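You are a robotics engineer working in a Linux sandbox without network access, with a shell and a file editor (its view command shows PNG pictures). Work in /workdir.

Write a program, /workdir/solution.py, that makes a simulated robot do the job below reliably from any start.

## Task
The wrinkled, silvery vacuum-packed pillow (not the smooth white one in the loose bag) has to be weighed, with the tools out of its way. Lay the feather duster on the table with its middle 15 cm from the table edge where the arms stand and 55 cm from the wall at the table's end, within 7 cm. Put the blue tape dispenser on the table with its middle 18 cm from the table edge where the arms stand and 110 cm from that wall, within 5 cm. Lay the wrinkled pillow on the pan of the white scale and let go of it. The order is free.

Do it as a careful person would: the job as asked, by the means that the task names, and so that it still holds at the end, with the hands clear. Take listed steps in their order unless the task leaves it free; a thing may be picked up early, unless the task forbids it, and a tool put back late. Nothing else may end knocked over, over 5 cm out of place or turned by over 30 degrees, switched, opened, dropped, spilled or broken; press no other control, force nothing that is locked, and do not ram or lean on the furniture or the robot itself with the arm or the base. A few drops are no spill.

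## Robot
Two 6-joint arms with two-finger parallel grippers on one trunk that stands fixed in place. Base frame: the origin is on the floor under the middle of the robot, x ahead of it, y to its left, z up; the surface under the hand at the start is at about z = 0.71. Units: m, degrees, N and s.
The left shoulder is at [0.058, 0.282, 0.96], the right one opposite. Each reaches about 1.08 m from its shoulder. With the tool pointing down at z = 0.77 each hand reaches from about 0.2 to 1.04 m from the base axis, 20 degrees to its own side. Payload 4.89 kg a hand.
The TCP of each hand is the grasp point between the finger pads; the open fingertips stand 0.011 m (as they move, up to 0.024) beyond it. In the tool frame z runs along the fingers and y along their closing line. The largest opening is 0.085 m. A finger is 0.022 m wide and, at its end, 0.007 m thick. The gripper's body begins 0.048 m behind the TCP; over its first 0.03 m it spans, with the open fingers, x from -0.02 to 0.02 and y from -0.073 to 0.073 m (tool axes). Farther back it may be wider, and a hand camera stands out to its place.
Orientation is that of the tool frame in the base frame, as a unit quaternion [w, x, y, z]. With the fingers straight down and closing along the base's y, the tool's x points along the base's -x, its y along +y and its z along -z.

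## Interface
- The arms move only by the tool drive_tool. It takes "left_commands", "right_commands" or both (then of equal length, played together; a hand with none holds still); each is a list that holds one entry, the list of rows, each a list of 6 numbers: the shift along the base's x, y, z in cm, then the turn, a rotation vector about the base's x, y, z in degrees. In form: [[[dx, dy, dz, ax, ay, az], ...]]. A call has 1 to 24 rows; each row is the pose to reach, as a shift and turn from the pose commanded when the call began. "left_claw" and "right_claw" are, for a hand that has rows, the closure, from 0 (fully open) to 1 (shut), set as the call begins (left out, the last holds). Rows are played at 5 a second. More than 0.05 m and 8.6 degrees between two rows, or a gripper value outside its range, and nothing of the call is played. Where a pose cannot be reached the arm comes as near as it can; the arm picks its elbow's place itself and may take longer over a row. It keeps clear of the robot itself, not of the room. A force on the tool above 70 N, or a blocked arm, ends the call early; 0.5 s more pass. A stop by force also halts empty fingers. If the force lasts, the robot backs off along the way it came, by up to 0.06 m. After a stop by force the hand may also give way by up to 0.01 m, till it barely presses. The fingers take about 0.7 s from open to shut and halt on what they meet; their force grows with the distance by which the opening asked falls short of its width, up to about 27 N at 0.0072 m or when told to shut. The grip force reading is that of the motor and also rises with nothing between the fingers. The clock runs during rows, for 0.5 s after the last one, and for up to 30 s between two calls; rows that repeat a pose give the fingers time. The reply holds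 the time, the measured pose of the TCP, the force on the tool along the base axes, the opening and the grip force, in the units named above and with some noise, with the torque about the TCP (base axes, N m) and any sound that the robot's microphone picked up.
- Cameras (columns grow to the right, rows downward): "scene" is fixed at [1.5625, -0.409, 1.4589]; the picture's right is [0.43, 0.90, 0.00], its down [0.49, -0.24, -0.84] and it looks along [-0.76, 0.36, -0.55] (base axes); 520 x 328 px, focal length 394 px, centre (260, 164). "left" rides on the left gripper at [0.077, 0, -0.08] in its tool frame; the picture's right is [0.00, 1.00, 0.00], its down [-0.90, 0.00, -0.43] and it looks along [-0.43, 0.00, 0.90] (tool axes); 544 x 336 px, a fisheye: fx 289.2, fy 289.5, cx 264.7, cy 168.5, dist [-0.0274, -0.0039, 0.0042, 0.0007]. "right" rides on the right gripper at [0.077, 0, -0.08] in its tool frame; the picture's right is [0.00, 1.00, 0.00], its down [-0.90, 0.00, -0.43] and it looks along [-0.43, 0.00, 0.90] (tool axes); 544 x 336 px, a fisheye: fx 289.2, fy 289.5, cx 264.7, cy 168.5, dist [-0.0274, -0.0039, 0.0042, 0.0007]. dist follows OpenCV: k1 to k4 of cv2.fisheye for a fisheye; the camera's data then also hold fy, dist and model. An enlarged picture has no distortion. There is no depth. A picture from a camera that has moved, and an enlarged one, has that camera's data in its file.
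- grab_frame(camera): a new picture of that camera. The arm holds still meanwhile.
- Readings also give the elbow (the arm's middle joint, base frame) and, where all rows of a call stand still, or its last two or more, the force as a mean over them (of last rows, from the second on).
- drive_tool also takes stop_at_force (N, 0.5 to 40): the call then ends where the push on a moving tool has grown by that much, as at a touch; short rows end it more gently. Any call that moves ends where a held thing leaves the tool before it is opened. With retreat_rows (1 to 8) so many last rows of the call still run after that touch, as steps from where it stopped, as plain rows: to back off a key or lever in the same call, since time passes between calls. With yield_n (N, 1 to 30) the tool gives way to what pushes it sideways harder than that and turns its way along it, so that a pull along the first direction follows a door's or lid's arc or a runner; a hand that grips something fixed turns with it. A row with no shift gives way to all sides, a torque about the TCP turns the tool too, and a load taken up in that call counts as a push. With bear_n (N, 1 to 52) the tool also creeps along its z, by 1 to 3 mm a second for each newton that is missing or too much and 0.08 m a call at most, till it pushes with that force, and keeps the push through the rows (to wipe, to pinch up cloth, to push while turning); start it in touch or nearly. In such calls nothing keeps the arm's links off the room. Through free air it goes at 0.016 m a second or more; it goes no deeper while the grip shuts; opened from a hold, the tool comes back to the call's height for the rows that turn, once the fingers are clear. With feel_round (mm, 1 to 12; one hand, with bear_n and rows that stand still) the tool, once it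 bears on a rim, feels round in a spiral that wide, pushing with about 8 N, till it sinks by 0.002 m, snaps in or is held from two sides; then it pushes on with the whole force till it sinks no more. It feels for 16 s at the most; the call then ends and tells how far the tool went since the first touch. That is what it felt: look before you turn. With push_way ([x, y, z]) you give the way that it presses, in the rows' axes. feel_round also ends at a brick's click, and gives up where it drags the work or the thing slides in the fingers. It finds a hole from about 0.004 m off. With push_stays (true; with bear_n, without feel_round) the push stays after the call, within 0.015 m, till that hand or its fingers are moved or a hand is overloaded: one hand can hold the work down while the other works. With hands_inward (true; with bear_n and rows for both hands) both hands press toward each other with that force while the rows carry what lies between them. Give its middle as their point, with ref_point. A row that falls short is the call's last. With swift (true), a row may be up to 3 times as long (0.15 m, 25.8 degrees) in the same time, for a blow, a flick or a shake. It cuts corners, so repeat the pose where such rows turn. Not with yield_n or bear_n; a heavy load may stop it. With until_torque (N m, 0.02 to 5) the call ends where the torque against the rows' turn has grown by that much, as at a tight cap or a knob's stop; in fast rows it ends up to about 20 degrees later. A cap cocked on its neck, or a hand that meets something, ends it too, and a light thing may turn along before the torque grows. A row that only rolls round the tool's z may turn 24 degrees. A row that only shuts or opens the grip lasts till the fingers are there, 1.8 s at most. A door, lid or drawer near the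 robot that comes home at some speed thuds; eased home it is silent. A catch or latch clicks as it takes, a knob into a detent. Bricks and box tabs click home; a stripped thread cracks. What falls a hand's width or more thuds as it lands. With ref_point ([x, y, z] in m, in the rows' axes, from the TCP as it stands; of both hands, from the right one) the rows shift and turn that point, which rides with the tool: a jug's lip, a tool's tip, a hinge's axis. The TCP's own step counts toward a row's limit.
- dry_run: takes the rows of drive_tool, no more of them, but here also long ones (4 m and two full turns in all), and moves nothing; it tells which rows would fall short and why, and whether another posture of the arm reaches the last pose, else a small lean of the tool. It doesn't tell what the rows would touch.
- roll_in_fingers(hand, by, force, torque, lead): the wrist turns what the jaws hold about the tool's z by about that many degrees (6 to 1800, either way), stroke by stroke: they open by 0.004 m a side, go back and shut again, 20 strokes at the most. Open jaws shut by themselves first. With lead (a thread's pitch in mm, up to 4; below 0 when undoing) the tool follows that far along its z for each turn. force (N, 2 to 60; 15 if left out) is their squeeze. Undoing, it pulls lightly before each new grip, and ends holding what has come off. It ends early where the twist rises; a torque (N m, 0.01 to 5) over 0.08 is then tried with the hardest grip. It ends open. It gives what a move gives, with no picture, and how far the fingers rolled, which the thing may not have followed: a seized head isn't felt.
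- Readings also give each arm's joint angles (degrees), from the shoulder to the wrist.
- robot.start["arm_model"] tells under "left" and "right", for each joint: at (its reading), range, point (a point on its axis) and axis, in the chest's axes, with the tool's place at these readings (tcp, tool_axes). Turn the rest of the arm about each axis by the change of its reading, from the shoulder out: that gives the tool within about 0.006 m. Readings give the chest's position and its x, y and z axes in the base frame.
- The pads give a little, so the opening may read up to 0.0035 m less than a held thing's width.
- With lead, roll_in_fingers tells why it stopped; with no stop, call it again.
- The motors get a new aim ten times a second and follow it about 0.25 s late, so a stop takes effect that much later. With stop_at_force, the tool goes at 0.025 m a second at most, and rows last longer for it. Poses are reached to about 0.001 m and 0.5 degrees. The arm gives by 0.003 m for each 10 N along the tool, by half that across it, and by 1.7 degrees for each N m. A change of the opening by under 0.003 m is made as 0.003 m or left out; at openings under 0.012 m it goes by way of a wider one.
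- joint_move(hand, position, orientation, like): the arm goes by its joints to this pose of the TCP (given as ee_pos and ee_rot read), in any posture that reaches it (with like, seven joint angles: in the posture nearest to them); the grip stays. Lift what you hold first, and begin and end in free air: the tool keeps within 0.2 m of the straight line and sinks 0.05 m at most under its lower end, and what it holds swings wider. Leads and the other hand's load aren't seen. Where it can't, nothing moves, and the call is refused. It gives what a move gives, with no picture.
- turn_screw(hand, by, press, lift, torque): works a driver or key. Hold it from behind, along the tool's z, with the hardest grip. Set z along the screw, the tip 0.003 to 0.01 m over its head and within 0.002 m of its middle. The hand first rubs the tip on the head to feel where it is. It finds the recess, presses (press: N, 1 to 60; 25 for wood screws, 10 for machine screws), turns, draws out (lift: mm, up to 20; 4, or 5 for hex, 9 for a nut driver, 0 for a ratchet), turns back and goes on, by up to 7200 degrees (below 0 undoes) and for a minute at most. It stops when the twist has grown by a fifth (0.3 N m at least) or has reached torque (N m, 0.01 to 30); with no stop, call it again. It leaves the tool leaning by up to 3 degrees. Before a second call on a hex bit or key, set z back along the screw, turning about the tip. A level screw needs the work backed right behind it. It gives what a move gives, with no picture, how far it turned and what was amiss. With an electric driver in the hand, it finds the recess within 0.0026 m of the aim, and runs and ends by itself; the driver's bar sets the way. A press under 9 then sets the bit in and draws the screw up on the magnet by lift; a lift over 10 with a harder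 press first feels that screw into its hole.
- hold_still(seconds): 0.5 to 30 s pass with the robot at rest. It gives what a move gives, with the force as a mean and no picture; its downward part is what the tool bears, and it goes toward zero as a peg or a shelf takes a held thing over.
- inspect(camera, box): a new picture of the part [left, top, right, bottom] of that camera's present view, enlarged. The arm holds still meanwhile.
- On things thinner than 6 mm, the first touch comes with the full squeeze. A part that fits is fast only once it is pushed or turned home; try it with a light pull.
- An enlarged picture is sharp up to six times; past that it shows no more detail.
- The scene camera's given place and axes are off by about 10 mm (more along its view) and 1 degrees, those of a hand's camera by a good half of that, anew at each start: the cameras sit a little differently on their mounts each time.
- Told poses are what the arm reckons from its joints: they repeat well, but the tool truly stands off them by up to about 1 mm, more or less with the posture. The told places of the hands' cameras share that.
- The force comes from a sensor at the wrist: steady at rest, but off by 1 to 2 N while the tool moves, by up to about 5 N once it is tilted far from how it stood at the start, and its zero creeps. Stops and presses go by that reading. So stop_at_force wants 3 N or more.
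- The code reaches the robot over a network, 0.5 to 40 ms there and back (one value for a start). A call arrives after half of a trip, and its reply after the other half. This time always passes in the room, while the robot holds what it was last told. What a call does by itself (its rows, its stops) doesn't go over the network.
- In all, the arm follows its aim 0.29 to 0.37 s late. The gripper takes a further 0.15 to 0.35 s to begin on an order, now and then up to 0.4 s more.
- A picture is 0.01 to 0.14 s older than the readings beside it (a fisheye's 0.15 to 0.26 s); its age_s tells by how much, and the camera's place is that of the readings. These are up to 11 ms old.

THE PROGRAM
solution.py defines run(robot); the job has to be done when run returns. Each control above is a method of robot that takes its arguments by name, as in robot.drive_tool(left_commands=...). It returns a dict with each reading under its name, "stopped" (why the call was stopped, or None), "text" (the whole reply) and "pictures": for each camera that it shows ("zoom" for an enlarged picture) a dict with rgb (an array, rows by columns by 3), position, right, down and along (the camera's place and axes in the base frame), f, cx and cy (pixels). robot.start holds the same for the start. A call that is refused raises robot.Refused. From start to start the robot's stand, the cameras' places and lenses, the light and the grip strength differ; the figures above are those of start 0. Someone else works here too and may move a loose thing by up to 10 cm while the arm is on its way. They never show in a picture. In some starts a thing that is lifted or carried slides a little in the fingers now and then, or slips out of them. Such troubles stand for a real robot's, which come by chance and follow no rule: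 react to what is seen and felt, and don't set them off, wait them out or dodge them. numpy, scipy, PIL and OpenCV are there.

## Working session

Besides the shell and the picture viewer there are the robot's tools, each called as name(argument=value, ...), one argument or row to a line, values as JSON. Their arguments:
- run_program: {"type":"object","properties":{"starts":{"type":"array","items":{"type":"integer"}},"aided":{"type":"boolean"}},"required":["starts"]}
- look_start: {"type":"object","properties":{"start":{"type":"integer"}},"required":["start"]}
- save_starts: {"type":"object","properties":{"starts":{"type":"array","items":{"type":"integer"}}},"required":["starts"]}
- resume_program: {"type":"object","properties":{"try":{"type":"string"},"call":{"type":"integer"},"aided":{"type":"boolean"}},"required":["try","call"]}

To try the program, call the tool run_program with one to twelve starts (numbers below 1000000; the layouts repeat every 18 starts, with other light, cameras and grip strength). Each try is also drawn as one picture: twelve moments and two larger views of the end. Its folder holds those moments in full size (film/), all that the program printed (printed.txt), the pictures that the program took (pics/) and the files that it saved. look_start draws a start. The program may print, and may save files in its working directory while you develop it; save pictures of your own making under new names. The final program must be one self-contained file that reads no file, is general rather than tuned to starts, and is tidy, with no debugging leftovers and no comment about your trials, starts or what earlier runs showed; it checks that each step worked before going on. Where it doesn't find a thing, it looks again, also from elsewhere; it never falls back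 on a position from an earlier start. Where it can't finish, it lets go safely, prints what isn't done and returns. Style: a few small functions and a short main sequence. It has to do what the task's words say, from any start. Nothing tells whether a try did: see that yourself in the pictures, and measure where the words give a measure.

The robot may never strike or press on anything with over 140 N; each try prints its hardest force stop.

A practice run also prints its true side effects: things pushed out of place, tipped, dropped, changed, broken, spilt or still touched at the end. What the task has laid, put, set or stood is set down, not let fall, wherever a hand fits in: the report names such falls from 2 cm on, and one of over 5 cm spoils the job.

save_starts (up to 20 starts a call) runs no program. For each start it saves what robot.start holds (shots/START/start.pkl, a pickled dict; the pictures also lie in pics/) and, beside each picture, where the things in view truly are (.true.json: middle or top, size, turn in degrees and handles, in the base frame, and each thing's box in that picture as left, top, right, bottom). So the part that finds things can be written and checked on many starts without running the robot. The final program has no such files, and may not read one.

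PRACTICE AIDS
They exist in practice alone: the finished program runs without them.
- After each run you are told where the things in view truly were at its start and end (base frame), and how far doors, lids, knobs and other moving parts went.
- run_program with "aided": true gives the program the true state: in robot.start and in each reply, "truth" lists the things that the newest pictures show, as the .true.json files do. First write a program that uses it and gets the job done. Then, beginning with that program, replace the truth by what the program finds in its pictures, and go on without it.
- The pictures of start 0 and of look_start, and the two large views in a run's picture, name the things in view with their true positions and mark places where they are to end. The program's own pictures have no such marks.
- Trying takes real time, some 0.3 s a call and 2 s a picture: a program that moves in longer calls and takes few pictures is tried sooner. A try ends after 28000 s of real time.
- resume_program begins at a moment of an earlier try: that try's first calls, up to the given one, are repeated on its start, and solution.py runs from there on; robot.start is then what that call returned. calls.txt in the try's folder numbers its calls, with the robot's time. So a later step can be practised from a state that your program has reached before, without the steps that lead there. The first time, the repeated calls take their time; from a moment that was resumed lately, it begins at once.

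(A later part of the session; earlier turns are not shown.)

View /workdir/w/m0.png

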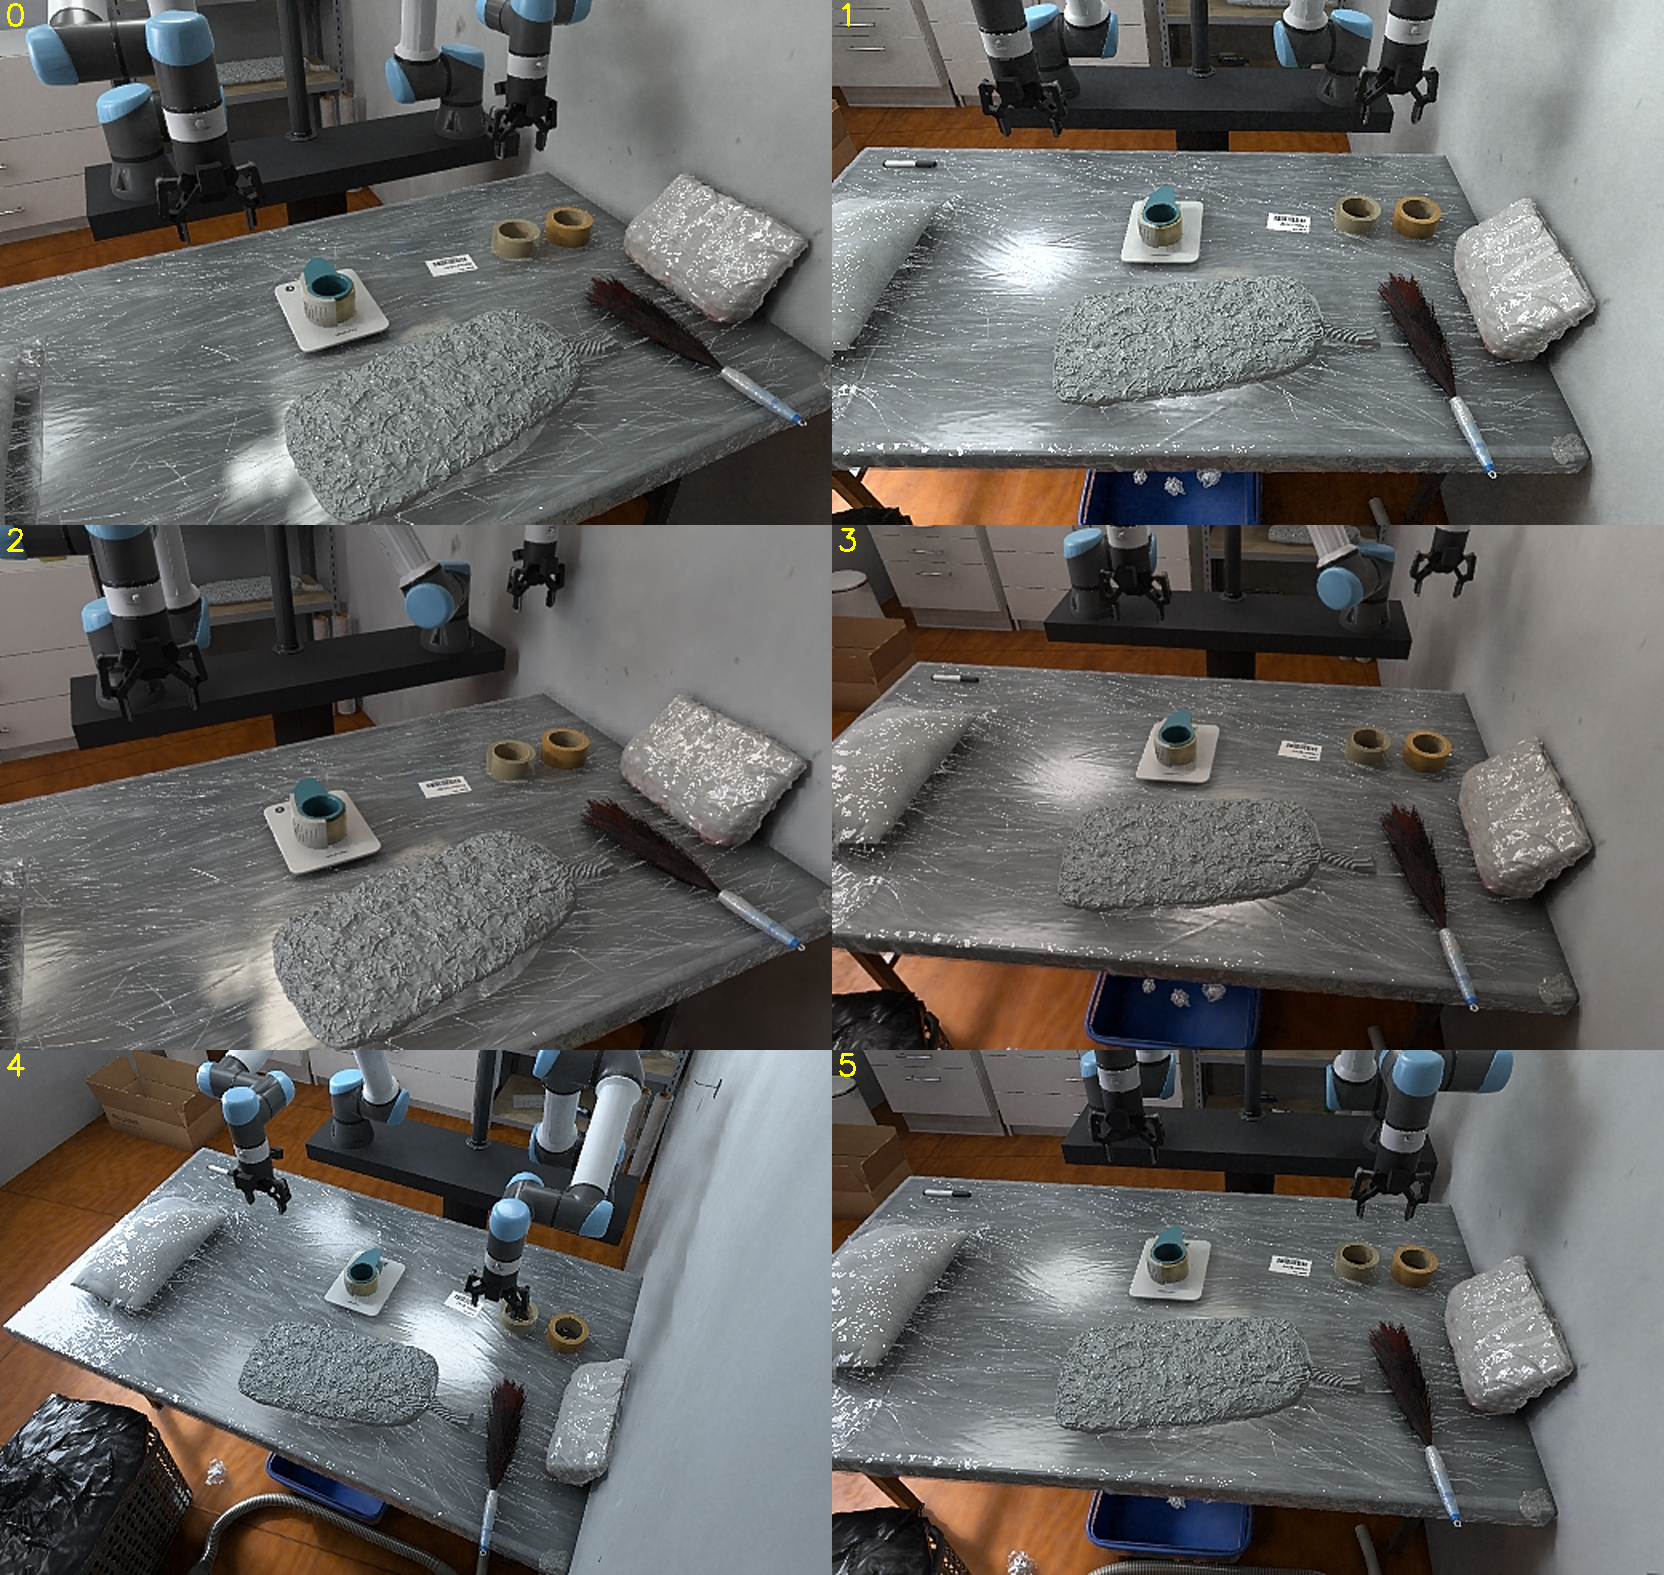

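View /workdir/w/m1.png

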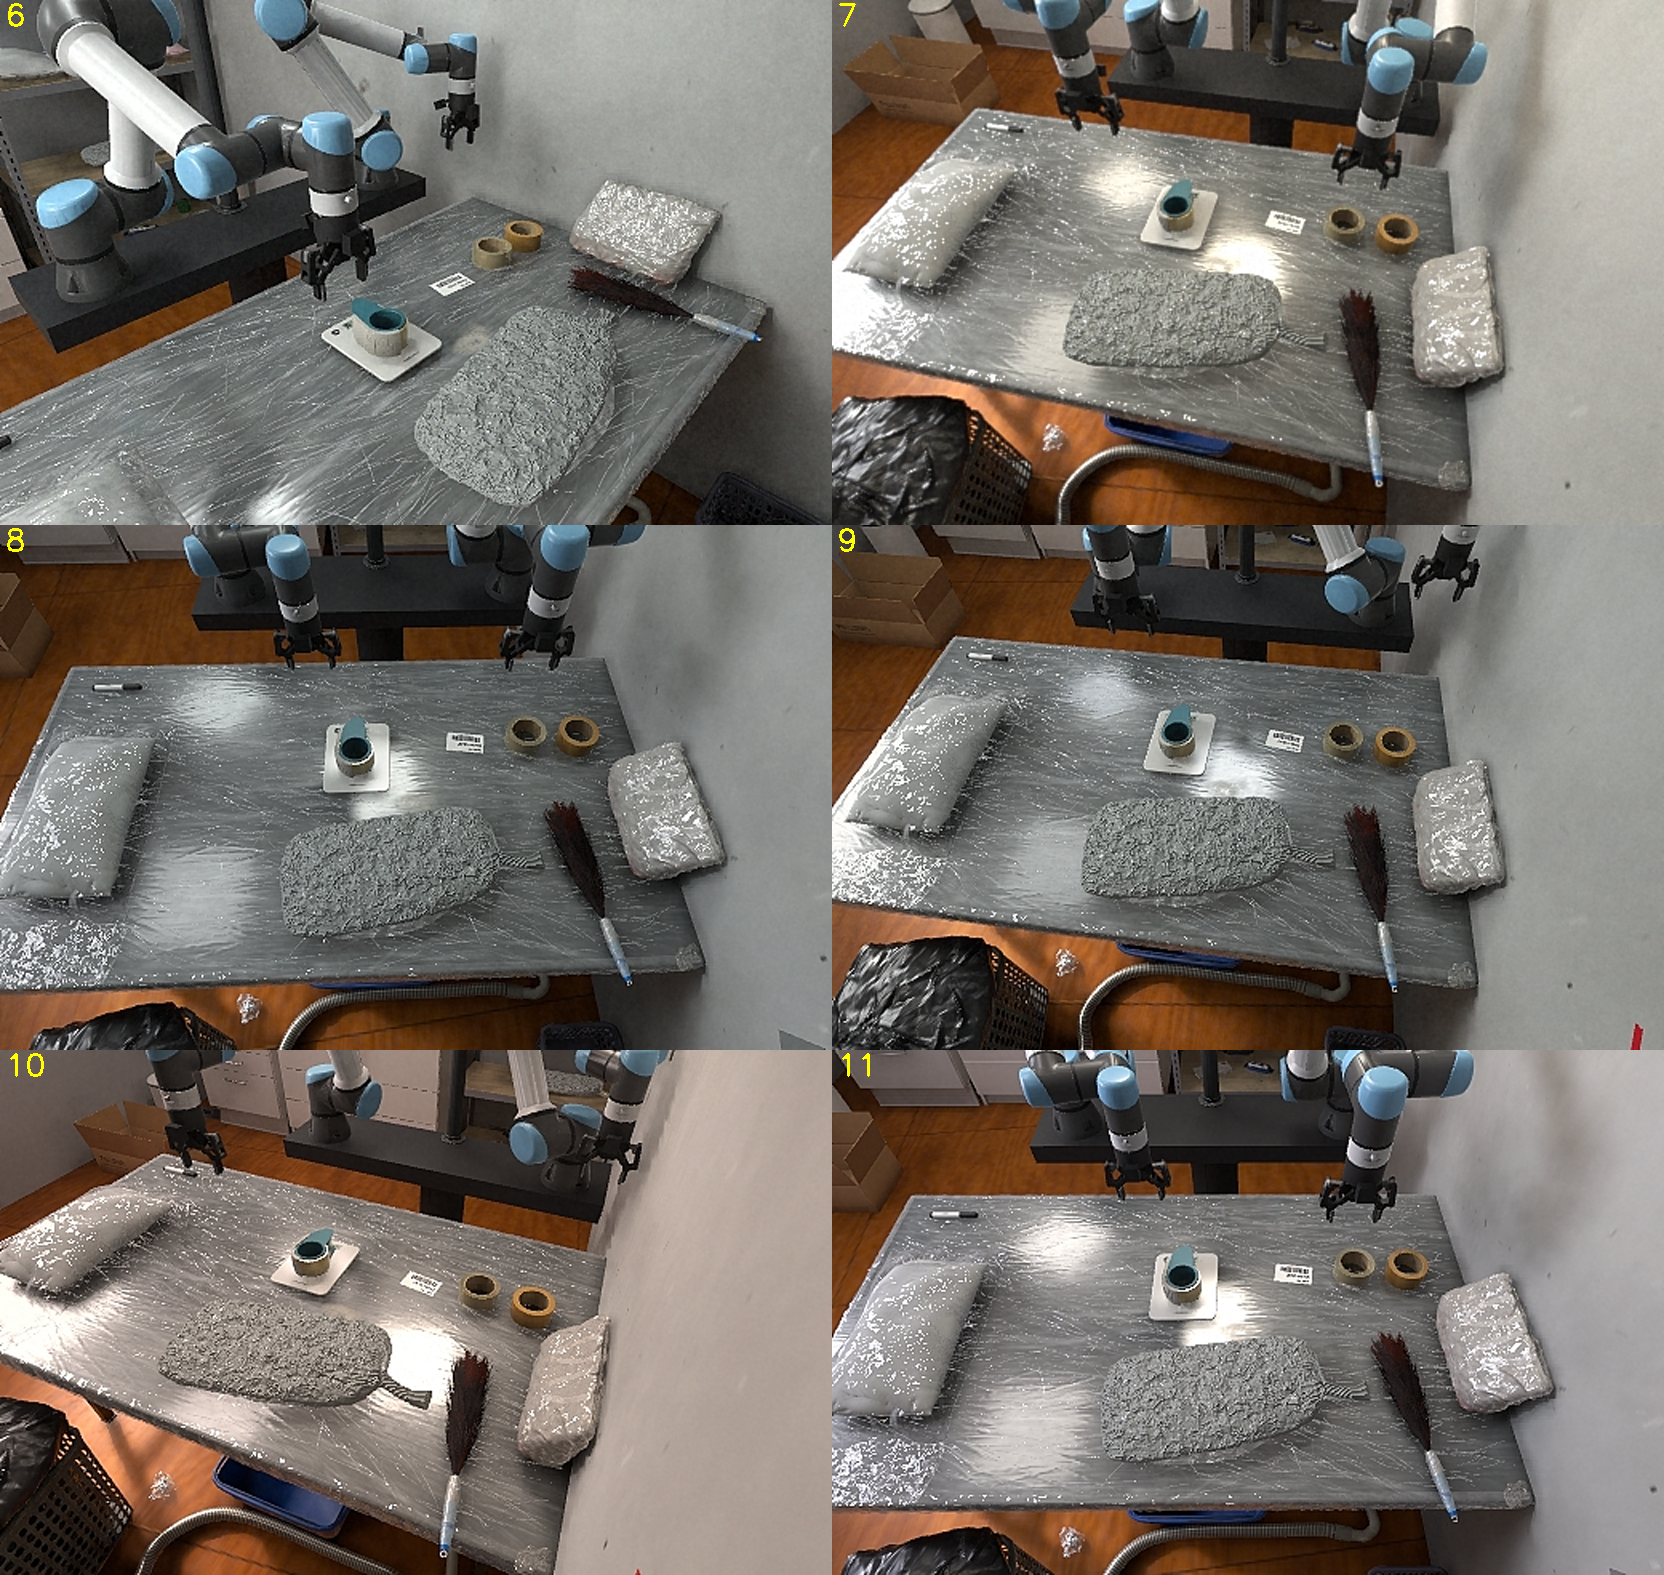

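View /workdir/w/m2.png

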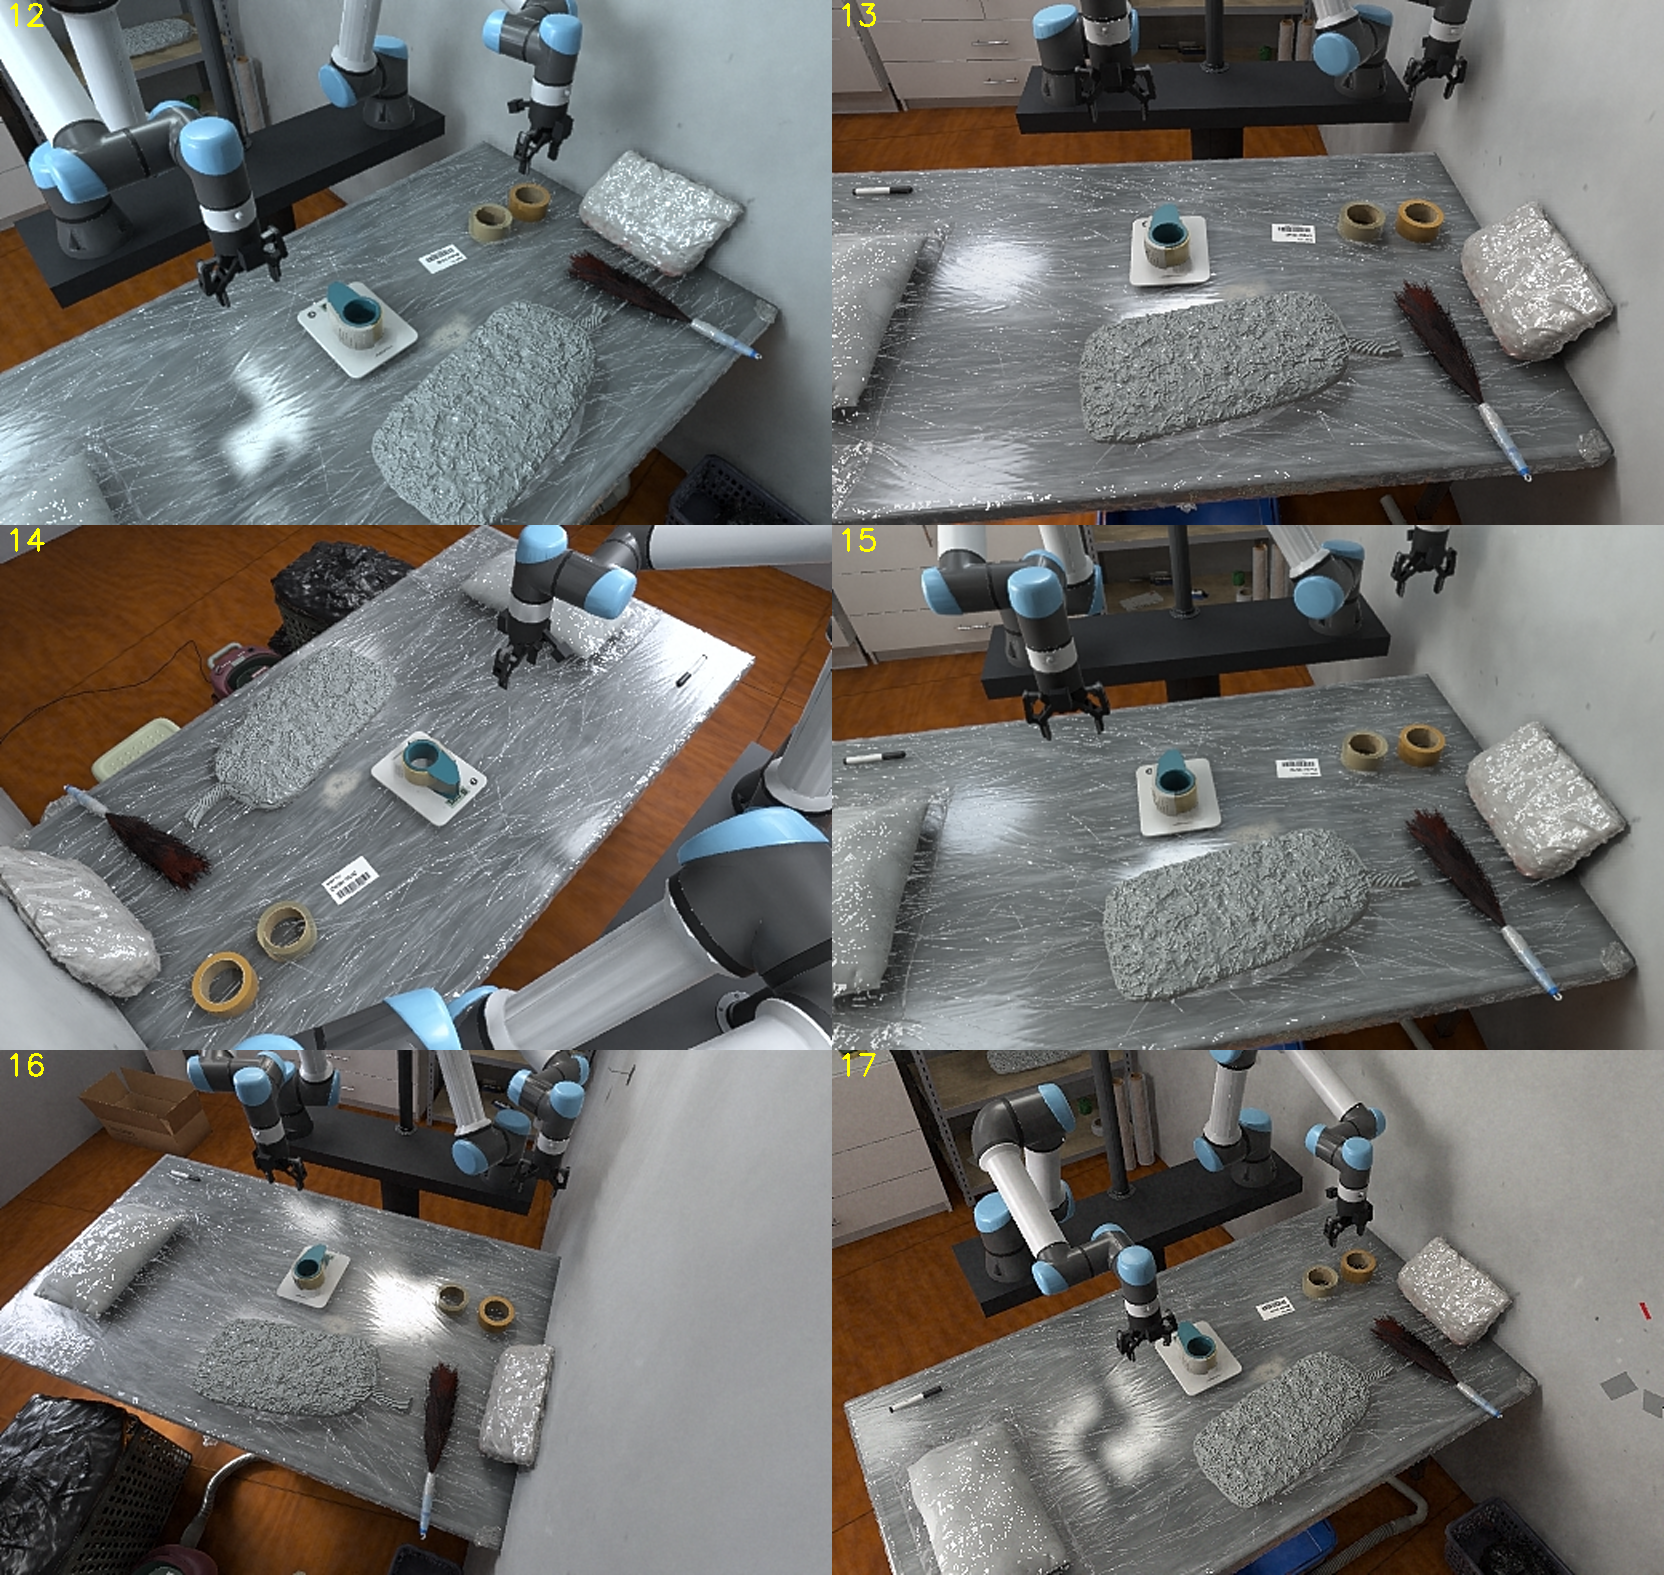

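```bash
cd /workdir; cat > w/lib.py <<'E'
import numpy as np, cv2, pickle
from scipy.spatial.transform import Rotation as Rot
def quat(q): return Rot.from_quat([q[1],q[2],q[3],q[0]])
DOWN=Rot.from_matrix(np.diag([-1.,1,-1]))
def ori(yaw=0,pitch=0,roll=0):
    # roll about own z, pitch outward (fingers toward +x), yaw about base z
    return Rot.from_euler('z',yaw,degrees=True)*Rot.from_euler('y',-pitch,degrees=True)*Rot.from_euler('z',roll,degrees=True)*DOWN
class Bot:
    def __init__(s,robot):
        s.r=robot; s.last=robot.start
        s.cmd={h:s.pose(h) for h in('left','right')}
        s.n=0
    def pose(s,h): return np.array(s.last[h+'_ee_pos'],float),quat(s.last[h+'_ee_rot'])
    def move(s,claw={},step=0.045,minrows=1,opts={},**goals):
        N=minrows
        st={h:s.cmd[h] for h in goals}
        G={}
        for h,(p,R) in goals.items():
            p=st[h][0] if p is None else np.array(p,float); R=st[h][1] if R is None else R
            G[h]=(p,R)
            N=max(N,int(np.ceil(np.linalg.norm(p-st[h][0])/step)),int(np.ceil(np.degrees((R*st[h][1].inv()).magnitude())/8)))
        k=0
        while k<N:
            n=min(24,N-k); a=dict(opts)
            for h,(p,R) in G.items():
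                d=(p-st[h][0])*100/N; w=(R*st[h][1].inv()).as_rotvec(degrees=True)/N
                a[h+'_commands']=[[[float(x) for x in np.r_[d*i,w*i]] for i in range(1,n+1)]]
                if h in claw: a[h+'_claw']=claw[h]
            s.last=s.r.drive_tool(**a); k+=n
            for h,(p,R) in G.items():
                w=(R*st[h][1].inv()).as_rotvec()*k/N
                s.cmd[h]=(st[h][0]+(p-st[h][0])*k/N,Rot.from_rotvec(w)*st[h][1])
            if s.last['stopped']:
                for h in G: s.cmd[h]=s.pose(h)
                break
        for h in G:
            L=s.last
            print(h,'t',L['clock'],'cmd',s.cmd[h][0].round(3),'is',L[h+'_ee_pos'],'rot err %.1f'%np.degrees((s.cmd[h][1]*s.pose(h)[1].inv()).magnitude()),'F',L[h+'_force'],'T',L[h+'_ft_torque'],'w',L[h+'_grip_width'],L[h+'_grasp_force'],L['stopped'])
        return s.last
    def pic(s,cam,name=None):
        o=s.r.grab_frame(camera=cam); p=o['pictures'][cam]
        if name: pickle.dump(p,open(name+'.pkl','wb'))
        return p
def thing(reply,name):
    T=reply['truth']
    if isinstance(T,dict): T=T.get('things',T)
    for t in T:
        if t['name']==name: return t
E
cat > w/e1.py <<'E'
def run(robot):
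    b=Bot(robot)
    print(robot.start.keys()); print(robot.start['truth'])
    o=b.move(left=([0.80,0.36,0.92],ori()),right=([0.60,-0.15,0.90],ori()))
    print(o['text']); print(o.keys(), o['pictures'].keys())
    b.pic('left'); b.pic('right')
    b.move(left=([0.95,0.38,0.88],ori(0,15)),right=([0.52,-0.28,0.84],ori(60,30)))
    b.pic('left'); b.pic('right')
    b.move(left=([0.85,0.30,0.95],ori(0,0)),right=([0.70,-0.38,0.86],ori(60,30)))
    b.move(left=([0.85,0.30,0.82],ori(-60,20)),right=([0.85,-0.42,0.77],ori(80,45)))
    b.pic('left'); b.pic('right')
    b.move(left=([0.6,0.30,1.0],ori(0,0)),right=([0.7,-0.38,1.0],ori(0,0)))
    robot.inspect(camera='scene',box=[160,150,260,220])
    robot.inspect(camera='scene',box=[330,160,510,280])
    robot.inspect(camera='scene',box=[170,190,390,328])
    for p in (0,10,20,30,40,50,60):
      for x in (1.0,1.04,1.08,1.12):
        R=ori(0,p); c=b.cmd['left']
        row=list((np.array([x,0.39,0.725])-c[0])*100)+list((R*c[1].inv()).as_rotvec(degrees=True))
        o=robot.dry_run(left_commands=[[[float(v) for v in row]]])
        print(p,x,o['text'][:300].replace('\n',' | '))
    print(o)
E
cat w/lib.py w/e1.py > solution.py
```

```text
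(no output)
```

run_program(
  starts=[0],
  aided=true,
)

```text
start 0: the program ran to its end; ended at 12 s after 42 calls; force stops 0; side effects: none; picture: runs/002_start0/film.png
truly, at the start (base frame, m): feather duster middle [0.98, 0.386, 0.727], turned -170.0 degrees; packing table back strip top [0.365, -0.25, 0.71], turned 90.0 degrees; tape dispenser middle [0.586, -0.152, 0.758], turned 90.0 degrees; vacuum-packed pillow middle [0.92, -0.059, 0.74]; parcel scale pan top [0.618, -0.15, 0.728], turned -90.0 degrees; packing tape roll middle [0.55, 0.3, 0.734], turned 90.0 degrees; packing tape roll middle [0.555, 0.44, 0.734], turned 90.0 degrees; tape brake middle [0.622, -0.189, 0.758], turned to -0.0 degrees (shut 0.0, open 2.0); shipping label middle [0.55, 0.14, 0.71], turned -98.0 degrees; packing tape roll middle [0.618, -0.15, 0.758], turned to 0.0 degrees (shut 0.0, open 360.0); parcel scale middle [0.6, -0.15, 0.719], turned -90.0 degrees; parcel scale tare button middle [0.514, -0.205, 0.729], slid to -0.0 (shut 0.0, open 0.002); bag bundle middle [0.819, 0.548, 0.78]
truly, at the end (base frame, m): feather duster middle [0.98, 0.386, 0.727], turned -170.0 degrees; packing table back strip top [0.365, -0.25, 0.71], turned 90.0 degrees; tape dispenser middle [0.586, -0.152, 0.758], turned 90.0 degrees; vacuum-packed pillow middle [0.92, -0.059, 0.74]; parcel scale pan top [0.618, -0.15, 0.728], turned -90.0 degrees; packing tape roll middle [0.55, 0.3, 0.734], turned 90.0 degrees; packing tape roll middle [0.555, 0.44, 0.734], turned 90.0 degrees; tape brake middle [0.622, -0.189, 0.758], turned to -0.0 degrees (shut 0.0, open 2.0); shipping label middle [0.55, 0.14, 0.71], turned -98.0 degrees; packing tape roll middle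 [0.618, -0.15, 0.758], turned to 0.0 degrees (shut 0.0, open 360.0); parcel scale tare button middle [0.514, -0.205, 0.729], slid to -0.0 (shut 0.0, open 0.002); parcel scale middle [0.6, -0.15, 0.719], turned -90.0 degrees; bag bundle middle [0.819, 0.548, 0.78]
truly, parts that move: tape brake turns from 0 (shut) to 2 (open) degrees: -0 at the start, -0 to -0 on the way, -0 at the end; packing tape roll turns from 0 (shut) to 360 (open) degrees: 0 at the start, 0 to 0 on the way, 0 at the end; parcel scale tare button slides from 0 (shut) to 2 (open) mm: -0 at the start, -0 to -0 on the way, -0 at the end
 in reach
40 1.12 left hand would fall short: row 1 (row 1: joint 3 at its end (1 is at the shoulder); short by 0.011 m and 1.0 degrees; no clear posture reaches the last pose from here)
50 1.0 every row is in reach
50 1.04 every row is in reach
50 1.08 every row is in reach
50 1.12 every row is in reach
60 1.0 every row is in reach
60 1.04 every row is in reach
60 1.08 every row is in reach
60 1.12 every row is in reach
{'stopped': None, 'text': 'every row is in reach', 'every row is in reach': '', 'truth': [{'name': 'feather duster', 'centre': [0.98, 0.386, 0.727], 'size': [0.427, 0.086, 0.046], 'yaw': -170.0, 'tilt': 2, 'foot_top_z': [0.696, 0.758]}, {'name': 'packing table back strip', 'top': [0.365, -0.25, 0.71], 'size': [1.4, 0.23], 'yaw': 90.0}, {'name': 'tape dispenser', 'centre': [0.586, -0.152, 0.758], 'size': [0.078, 0.139, 0.06], 'yaw': 90.0, 'tilt': 0, 'foot_top_z': [0.728, 0.788]}, {'name': 'vacuum-packed pillow', 'centre': [0.92, -0.059, 0.74], 'corners': [[0.784, 0.144, 0.743], [0.856, -0.303, 0.743], [1.049, -0.288, 0.735], [0.917, 0.282, 0.71]], 'top_z': 0.775}, {'name': 'parcel scale pan', 'top': [0.618, -0.15, 0.728], 'size': [0.146, 0.14], 'yaw':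 -90.0}, {'name': 'packing tape roll', 'centre': [0.55, 0.3, 0.734], 'size': [0.104, 0.104, 0.048], 'yaw': 90.0, 'tilt': 0, 'foot_top_z': [0.71, 0.758]}, {'name': 'packing tape roll', 'centre': [0.555, 0.44, 0.734], 'size': [0.104, 0.104, 0.048], 'yaw': 90.0, 'tilt': 0, 'foot_top_z': [0.71, 0.758]}, {'name': 'tape brake', 'centre': [0.622, -0.189, 0.758], 'moves': 'turns', 'axis': [0.0, 0.0, 1.0], 'pivot': [0.562, -0.186, 0.758], 'now': -0.0, 'shut_open': [0.0, 2.0]}, {'name': 'shipping label', 'centre': [0.55, 0.14, 0.71], 'size': [0.1, 0.06, 0.0], 'yaw': -98.0, 'tilt': 0, 'foot_top_z': [0.71, 0.71]}, {'name': 'packing tape roll', 'centre': [0.618, -0.15, 0.758], 'moves': 'turns', 'axis': [0.0, 0.0, 1.0], 'pivot': [0.618, -0.15, 0.758], 'now': 0.0, 'shut_open': [0.0, 360.0]}, {'name': 'parcel scale tare button', 'centre': [0.514, -0.205, 0.729], 'handles': [[0.514, -0.205, 0.731]], 'moves': 'slides', 'axis': [0.0, 0.0, -1.0], 'now': -0.0, 'shut_open': [0.0, 0.002]}, {'name': 'parcel scale', 'centre': [0.6, -0.15, 0.719], 'size': [0.17, 0.22, 0.018], 'yaw': -90.0, 'tilt': 0, 'foot_top_z': [0.71, 0.728]}, {'name': 'bag bundle', 'centre': [0.819, 0.548, 0.78], 'corners': [[0.677, 0.586, 0.769], [0.683, 0.495, 0.772], [0.94, 0.493, 0.723], [0.985, 0.573, 0.898]], 'top_z': 0.898}], 'pictures': {}}
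```

```bash
cd /workdir; ls runs/002_start0 runs/002_start0/pics | head -70; cut -c1-260 runs/002_start0/printed.txt | grep -v "^left_\|^right_" | head -60
```

```text
runs/002_start0:
calls.txt
film
film.png
pics
printed.txt
solution.py

runs/002_start0/pics:
000_left.json
000_left.png
000_right.json
000_right.png
000_scene.json
000_scene.png
002_left.json
002_left.png
003_right.json
003_right.png
005_left.json
005_left.png
006_right.json
006_right.png
010_left.json
010_left.png
011_right.json
011_right.png
014_zoom.json
014_zoom.png
015_zoom.json
015_zoom.png
016_zoom.json
016_zoom.png
dict_keys(['stopped', 'text', 'clock', 'left_ee_pos', 'left_ee_rot', 'left_force', 'left_ft_torque', 'left_grip_width', 'left_grasp_force', 'left_joint angles', 'left_elbow', 'right_ee_pos', 'right_ee_rot', 'right_force', 'right_ft_torque', 'right_grip_width',
[{'name': 'feather duster', 'centre': [0.98, 0.386, 0.727], 'size': [0.427, 0.086, 0.046], 'yaw': -170.0, 'tilt': 2, 'foot_top_z': [0.696, 0.758]}, {'name': 'packing table back strip', 'top': [0.365, -0.25, 0.71], 'size': [1.4, 0.23], 'yaw': 90.0}, {'name': 't
left t 1.9 cmd [0.8  0.36 0.92] is [0.8005, 0.3599, 0.9198] rot err 0.3 F [1.1, -0.3, -0.3] T [0.04, 0.15, -0.01] w 0.0852 0.1 None
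right t 1.9 cmd [ 0.6  -0.15  0.9 ] is [0.5996, -0.1503, 0.9001] rot err 0.2 F [0.1, -0.2, 0.4] T [0.02, 0.02, -0.01] w 0.0852 0.0 None
clock: 1.9
left joints allow a turn about the tool's z of: [170.0, -180.0]
right joints allow a turn about the tool's z of: [160.0, -180.0]
chest position: [-0.0, -0.0001, 0.9599]
chest axes: [[1.0, 0.0, 0.0001], [0.0, 1.0, 0.0001], [-0.0001, -0.0001, 1.0]]
dict_keys(['stopped', 'text', 'clock', 'left_ee_pos', 'left_ee_rot', 'left_force', 'left_ft_torque', 'left_grip_width', 'left_grasp_force', 'left_joint angles', 'left_elbow', 'right_ee_pos', 'right_ee_rot', 'right_force', 'right_ft_torque', 'right_grip_width',
left t 4.4 cmd [0.95 0.38 0.88] is [0.9502, 0.3793, 0.8806] rot err 0.2 F [1.1, 0.1, 1.1] T [-0.01, 0.16, -0.01] w 0.0852 0.1 None
right t 4.4 cmd [ 0.52 -0.28  0.84] is [0.5199, -0.2804, 0.841] rot err 0.5 F [-0.2, 0.0, 0.5] T [0.01, -0.01, -0.03] w 0.0852 0.1 None
left t 6.1 cmd [0.85 0.3  0.95] is [0.8499, 0.2997, 0.9506] rot err 0.5 F [-0.7, 0.3, -0.4] T [-0.01, -0.09, 0.01] w 0.0852 0.0 None
right t 6.1 cmd [ 0.7  -0.38  0.86] is [0.7002, -0.3801, 0.8607] rot err 0.2 F [-0.1, -0.4, 0.9] T [0.05, 0.01, -0.02] w 0.0852 0.1 None
left t 8.3 cmd [0.85 0.3  0.82] is [0.8504, 0.2994, 0.8207] rot err 0.2 F [0.3, 0.9, 0.2] T [-0.11, 0.04, -0.03] w 0.0852 0.1 None
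right t 8.3 cmd [ 0.85 -0.42  0.77] is [0.8503, -0.4198, 0.7705] rot err 0.2 F [0.1, -1.0, 1.3] T [0.03, 0.05, -0.02] w 0.0852 0.0 None
left t 11.4 cmd [0.6 0.3 1. ] is [0.6007, 0.3, 0.9993] rot err 0.4 F [0.3, -0.1, -1.0] T [0.02, 0.06, 0.0] w 0.0852 0.1 None
right t 11.4 cmd [ 0.7  -0.38  1.  ] is [0.6998, -0.3805, 1.0006] rot err 0.5 F [0.1, -0.2, -0.2] T [0.04, 0.0, 0.0] w 0.0852 0.1 None
0 1.0 left hand would fall short: row 1 (row 1: joint 3 at its end (1 is at the shoulder); short by 0.016 m and 0.0 degrees; no clear posture reaches the last pose from here; it does with the tool turned by [0.0, -30.0, 0.0] degrees about the base axes)
0 1.04 left hand would fall short: row 1 (row 1: joint 3 at its end (1 is at the shoulder); short by 0.065 m and 0.0 degrees; no clear posture reaches the last pose from here)
0 1.08 left hand would fall short: row 1 (row 1: joint 3 at its end (1 is at the shoulder); short by 0.112 m and 0.0 degrees; no clear posture reaches the last pose from here)
0 1.12 left hand would fall short: row 1 (row 1: joint 3 at its end (1 is at the shoulder); short by 0.158 m and 0.0 degrees; no clear posture reaches the last pose from here)
10 1.0 every row is in reach
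10 1.04 left hand would fall short: row 1 (row 1: joint 3 at its end (1 is at the shoulder); short by 0.016 m and 0.0 degrees; no clear posture reaches the last pose from here; it does with the tool turned by [0.0, -30.0, 0.0] degrees about the base axes)
10 1.08 left hand would fall short: row 1 (row 1: joint 3 at its end (1 is at the shoulder); short by 0.068 m and 1.0 degrees; no clear posture reaches the last pose from here)
10 1.12 left hand would fall short: row 1 (row 1: joint 3 at its end (1 is at the shoulder); short by 0.117 m and 2.0 degrees; no clear posture reaches the last pose from here)
20 1.0 every row is in reach
20 1.04 every row is in reach
20 1.08 left hand would fall short: row 1 (row 1: joint 3 at its end (1 is at the shoulder); short by 0.023 m and 1.0 degrees; no clear posture reaches the last pose from here)
20 1.12 left hand would fall short: row 1 (row 1: joint 3 at its end (1 is at the shoulder); short by 0.075 m and 3.0 degrees; no clear posture reaches the last pose from here)
30 1.0 every row is in reach
30 1.04 every row is in reach
30 1.08 every row is in reach
30 1.12 left hand would fall short: row 1 (row 1: joint 3 at its end (1 is at the shoulder); short by 0.038 m and 2.0 degrees; no clear posture reaches the last pose from here)
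40 1.0 every row is in reach
40 1.04 every row is in reach
40 1.08 every row is in reach
40 1.12 left hand would fall short: row 1 (row 1: joint 3 at its end (1 is at the shoulder); short by 0.011 m and 1.0 degrees; no clear posture reaches the last pose from here)
50 1.0 every row is in reach
50 1.04 every row is in reach
50 1.08 every row is in reach
50 1.12 every row is in reach
60 1.0 every row is in reach
60 1.04 every row is in reach
60 1.08 every row is in reach
60 1.12 every row is in reach
{'stopped': None, 'text': 'every row is in reach', 'every row is in reach': '', 'truth': [{'name': 'feather duster', 'centre': [0.98, 0.386, 0.727], 'size': [0.427, 0.086, 0.046], 'yaw': -170.0, 'tilt': 2, 'foot_top_z': [0.696, 0.758]}, {'name': 'packing table
```

```bash
cd /workdir; cat > w/tile.py <<'E'
import sys,cv2,numpy as np,os
# tile.py out cols width files...
out,cols,W=sys.argv[1],int(sys.argv[2]),int(sys.argv[3])
ims=[]
for f in sys.argv[4:]:
    im=cv2.imread(f); H=int(W*0.625); s=min(W/im.shape[1],H/im.shape[0])
    im=cv2.resize(im,None,fx=s,fy=s,interpolation=cv2.INTER_CUBIC if s>1 else cv2.INTER_AREA)
    c=np.zeros((H,W,3),np.uint8); c[:im.shape[0],:im.shape[1]]=im[:H,:W]
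    cv2.putText(c,os.path.basename(f)[:-4],(5,18),0,0.55,(0,255,255),1)
    ims.append(c)
while len(ims)%cols: ims.append(ims[0]*0)
cv2.imwrite(out,np.vstack([np.hstack(ims[k:k+cols]) for k in range(0,len(ims),cols)]))
E
P=runs/002_start0/pics; python3 w/tile.py w/t.png 2 800 $P/002_left.png $P/003_right.png $P/005_left.png $P/006_right.png $P/010_left.png $P/011_right.png $P/014_zoom.png $P/016_zoom.png; cat $P/014_zoom.json; python3 -c "
import cv2;print(cv2.imread('$P/014_zoom.png').shape)"
```

```text
{"position": [1.5625, -0.409, 1.4589], "right": [0.432, 0.9019, 0.0], "down": [0.4932, -0.2362, -0.8373], "along": [-0.7551, 0.3617, -0.5468], "f": 1846.4, "cx": 494.3, "cy": 65.6, "age_s": 0.022}(328, 520, 3)
```

View /workdir/w/t.png

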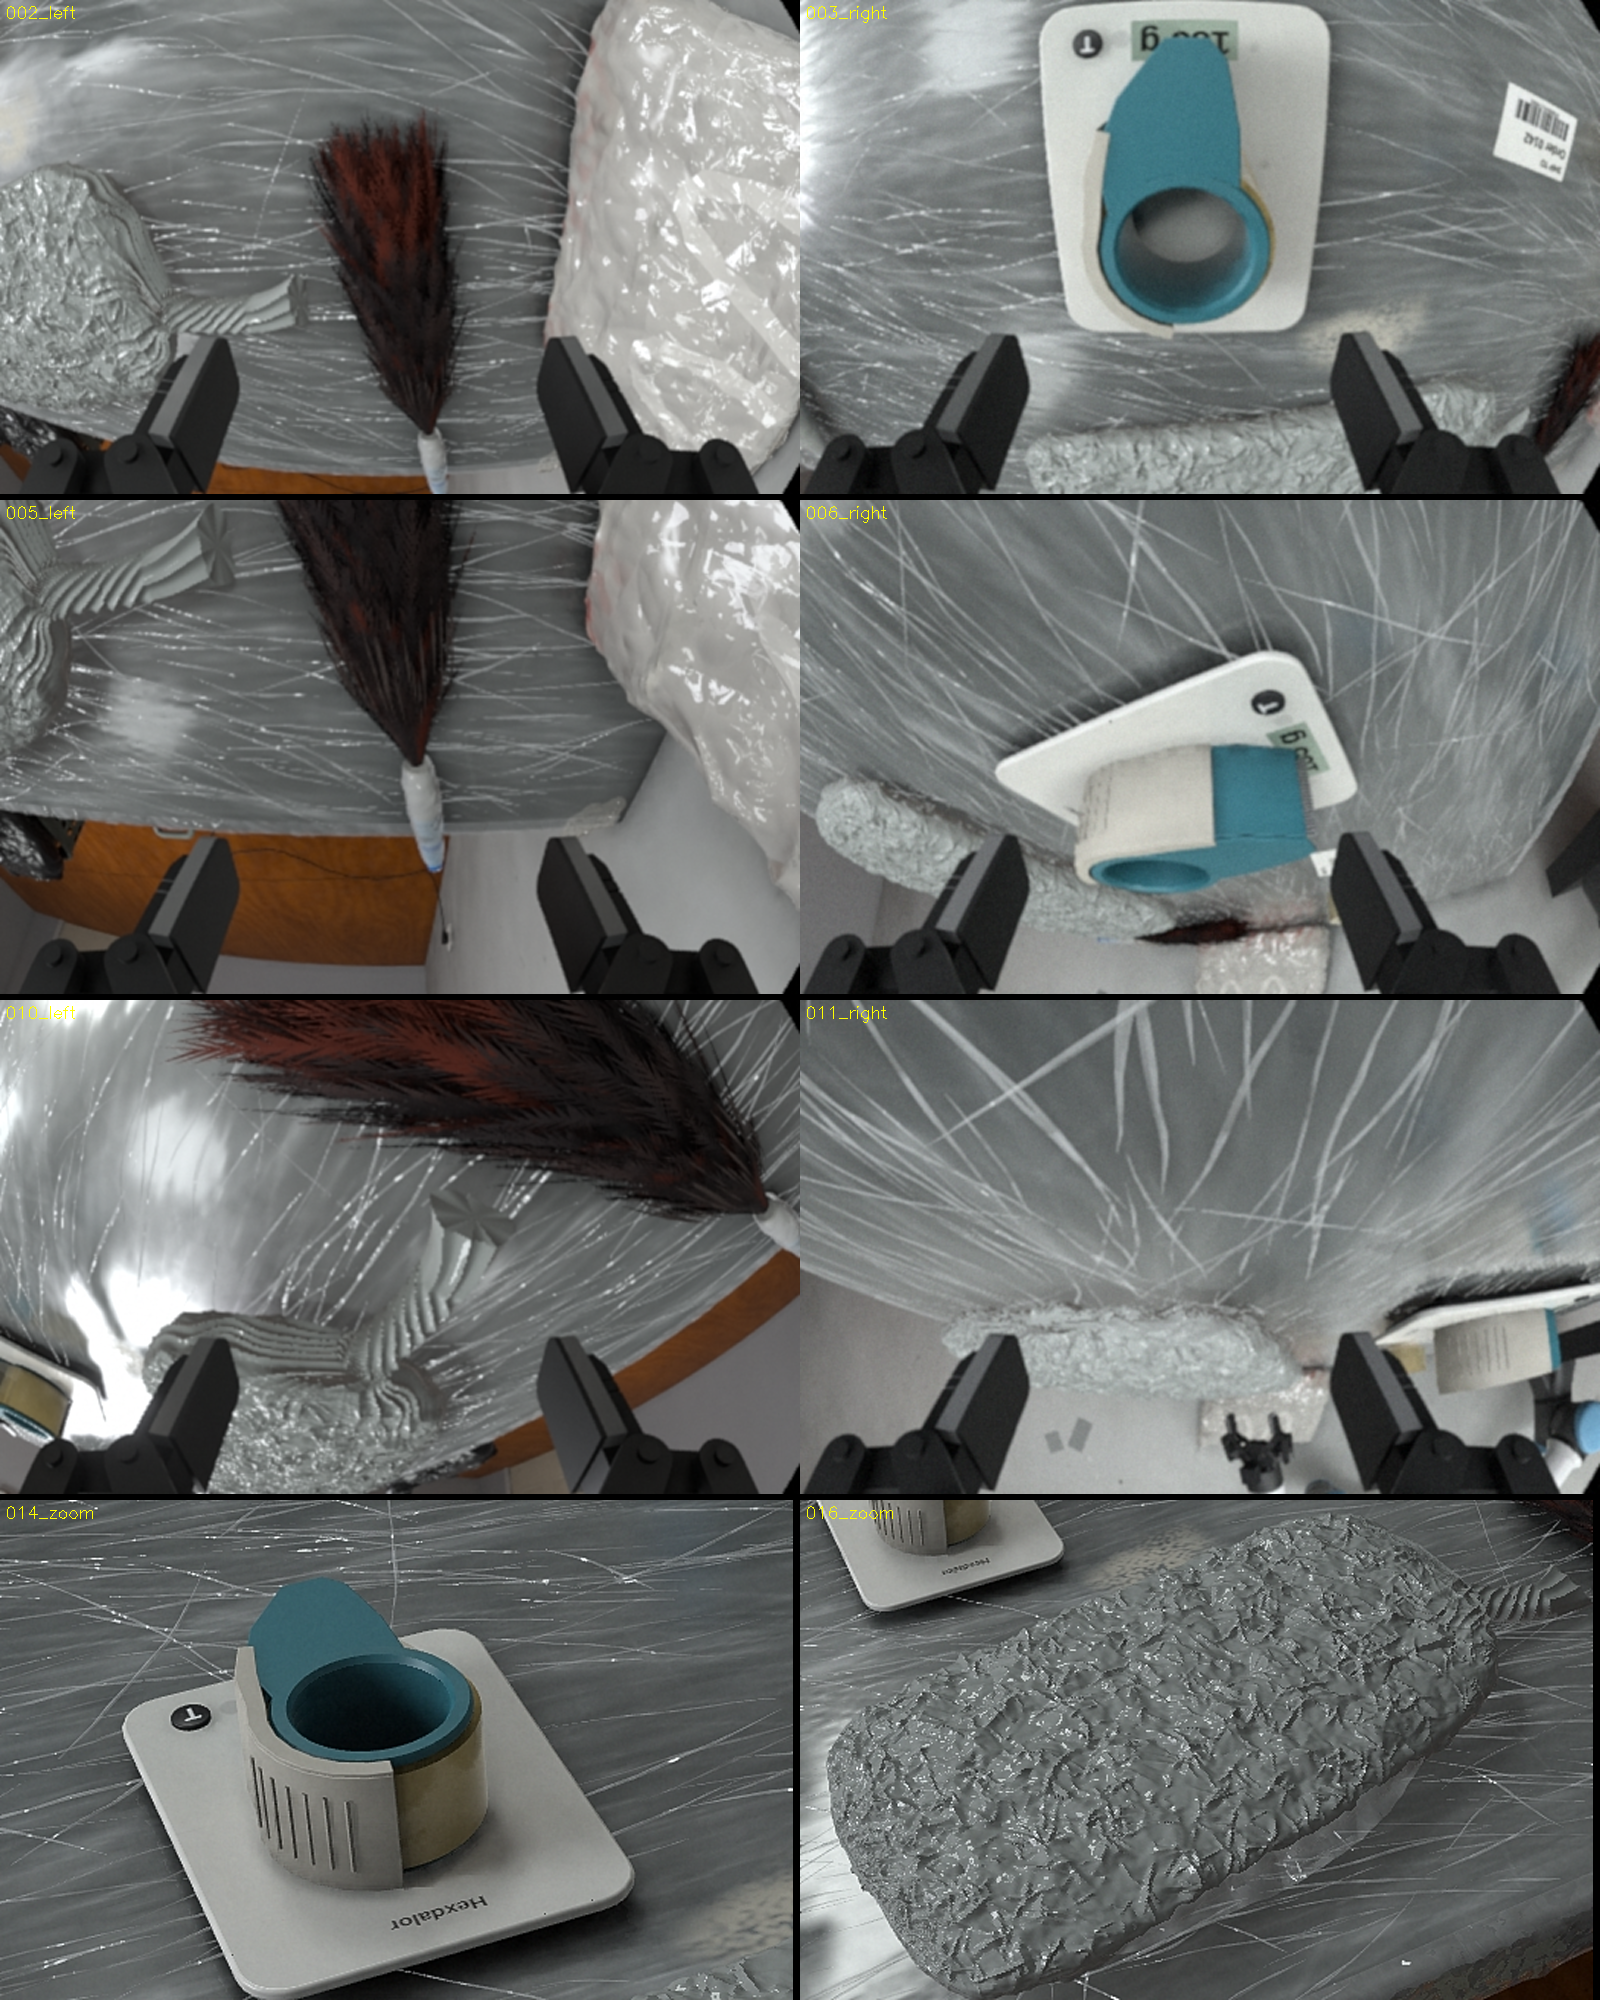

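```bash
cd /workdir; cat > w/e2.py <<'E'
def run(robot):
    b=Bot(robot)
    b.move(right=([0.90,-0.08,0.82],ori(0,0)),left=([0.90,0.372,0.85],ori()),claw={'right':1})
    for (x,y) in [(0.90,-0.08),(0.85,-0.08),(0.835,-0.08),(0.82,-0.08),(0.92,-0.25),(0.92,-0.28)]:
        b.move(right=([x,y,0.815],None))
        b.move(right=([x,y,0.735],None),opts={'stop_at_force':4},step=0.005)
        if y==-0.08 and x==0.9:
            p=b.pose('right')[0]
            for d in (0.003,0.006,0.009):
                b.move(right=(p-[0,0,d],None),minrows=3)
            b.pic('scene')
        b.move(right=([x,y,0.815],None))
    print(thing(b.pic('scene') and b.r.hold_still(seconds=0.5),'vacuum-packed pillow'))
    b.move(right=([0.7,-0.3,0.95],None))
    # duster
    for x in (0.93,0.98):
        y=0.386+(x-0.98)*0.176
        b.move(left=([x,y,0.80],ori(10,10)),claw={'left':0})
        b.move(left=([x,y,0.738],None),opts={'stop_at_force':5},step=0.01)
        b.move(left=(None,None),claw={'left':1},minrows=6)
        b.pic('left')
        b.move(left=([x,y,0.80],None))
        b.pic('left');o=robot.grab_frame(camera='scene'); print(thing(o,'feather duster'))
        b.move(left=([x,y,0.738],None),opts={'stop_at_force':5},step=0.01)
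        b.move(left=(None,None),claw={'left':0},minrows=6)
        b.move(left=([x,y,0.80],None))
        o=robot.grab_frame(camera='scene'); print(thing(o,'feather duster'))
E
cat w/lib.py w/e2.py > solution.py
```

```text
(no output)
```

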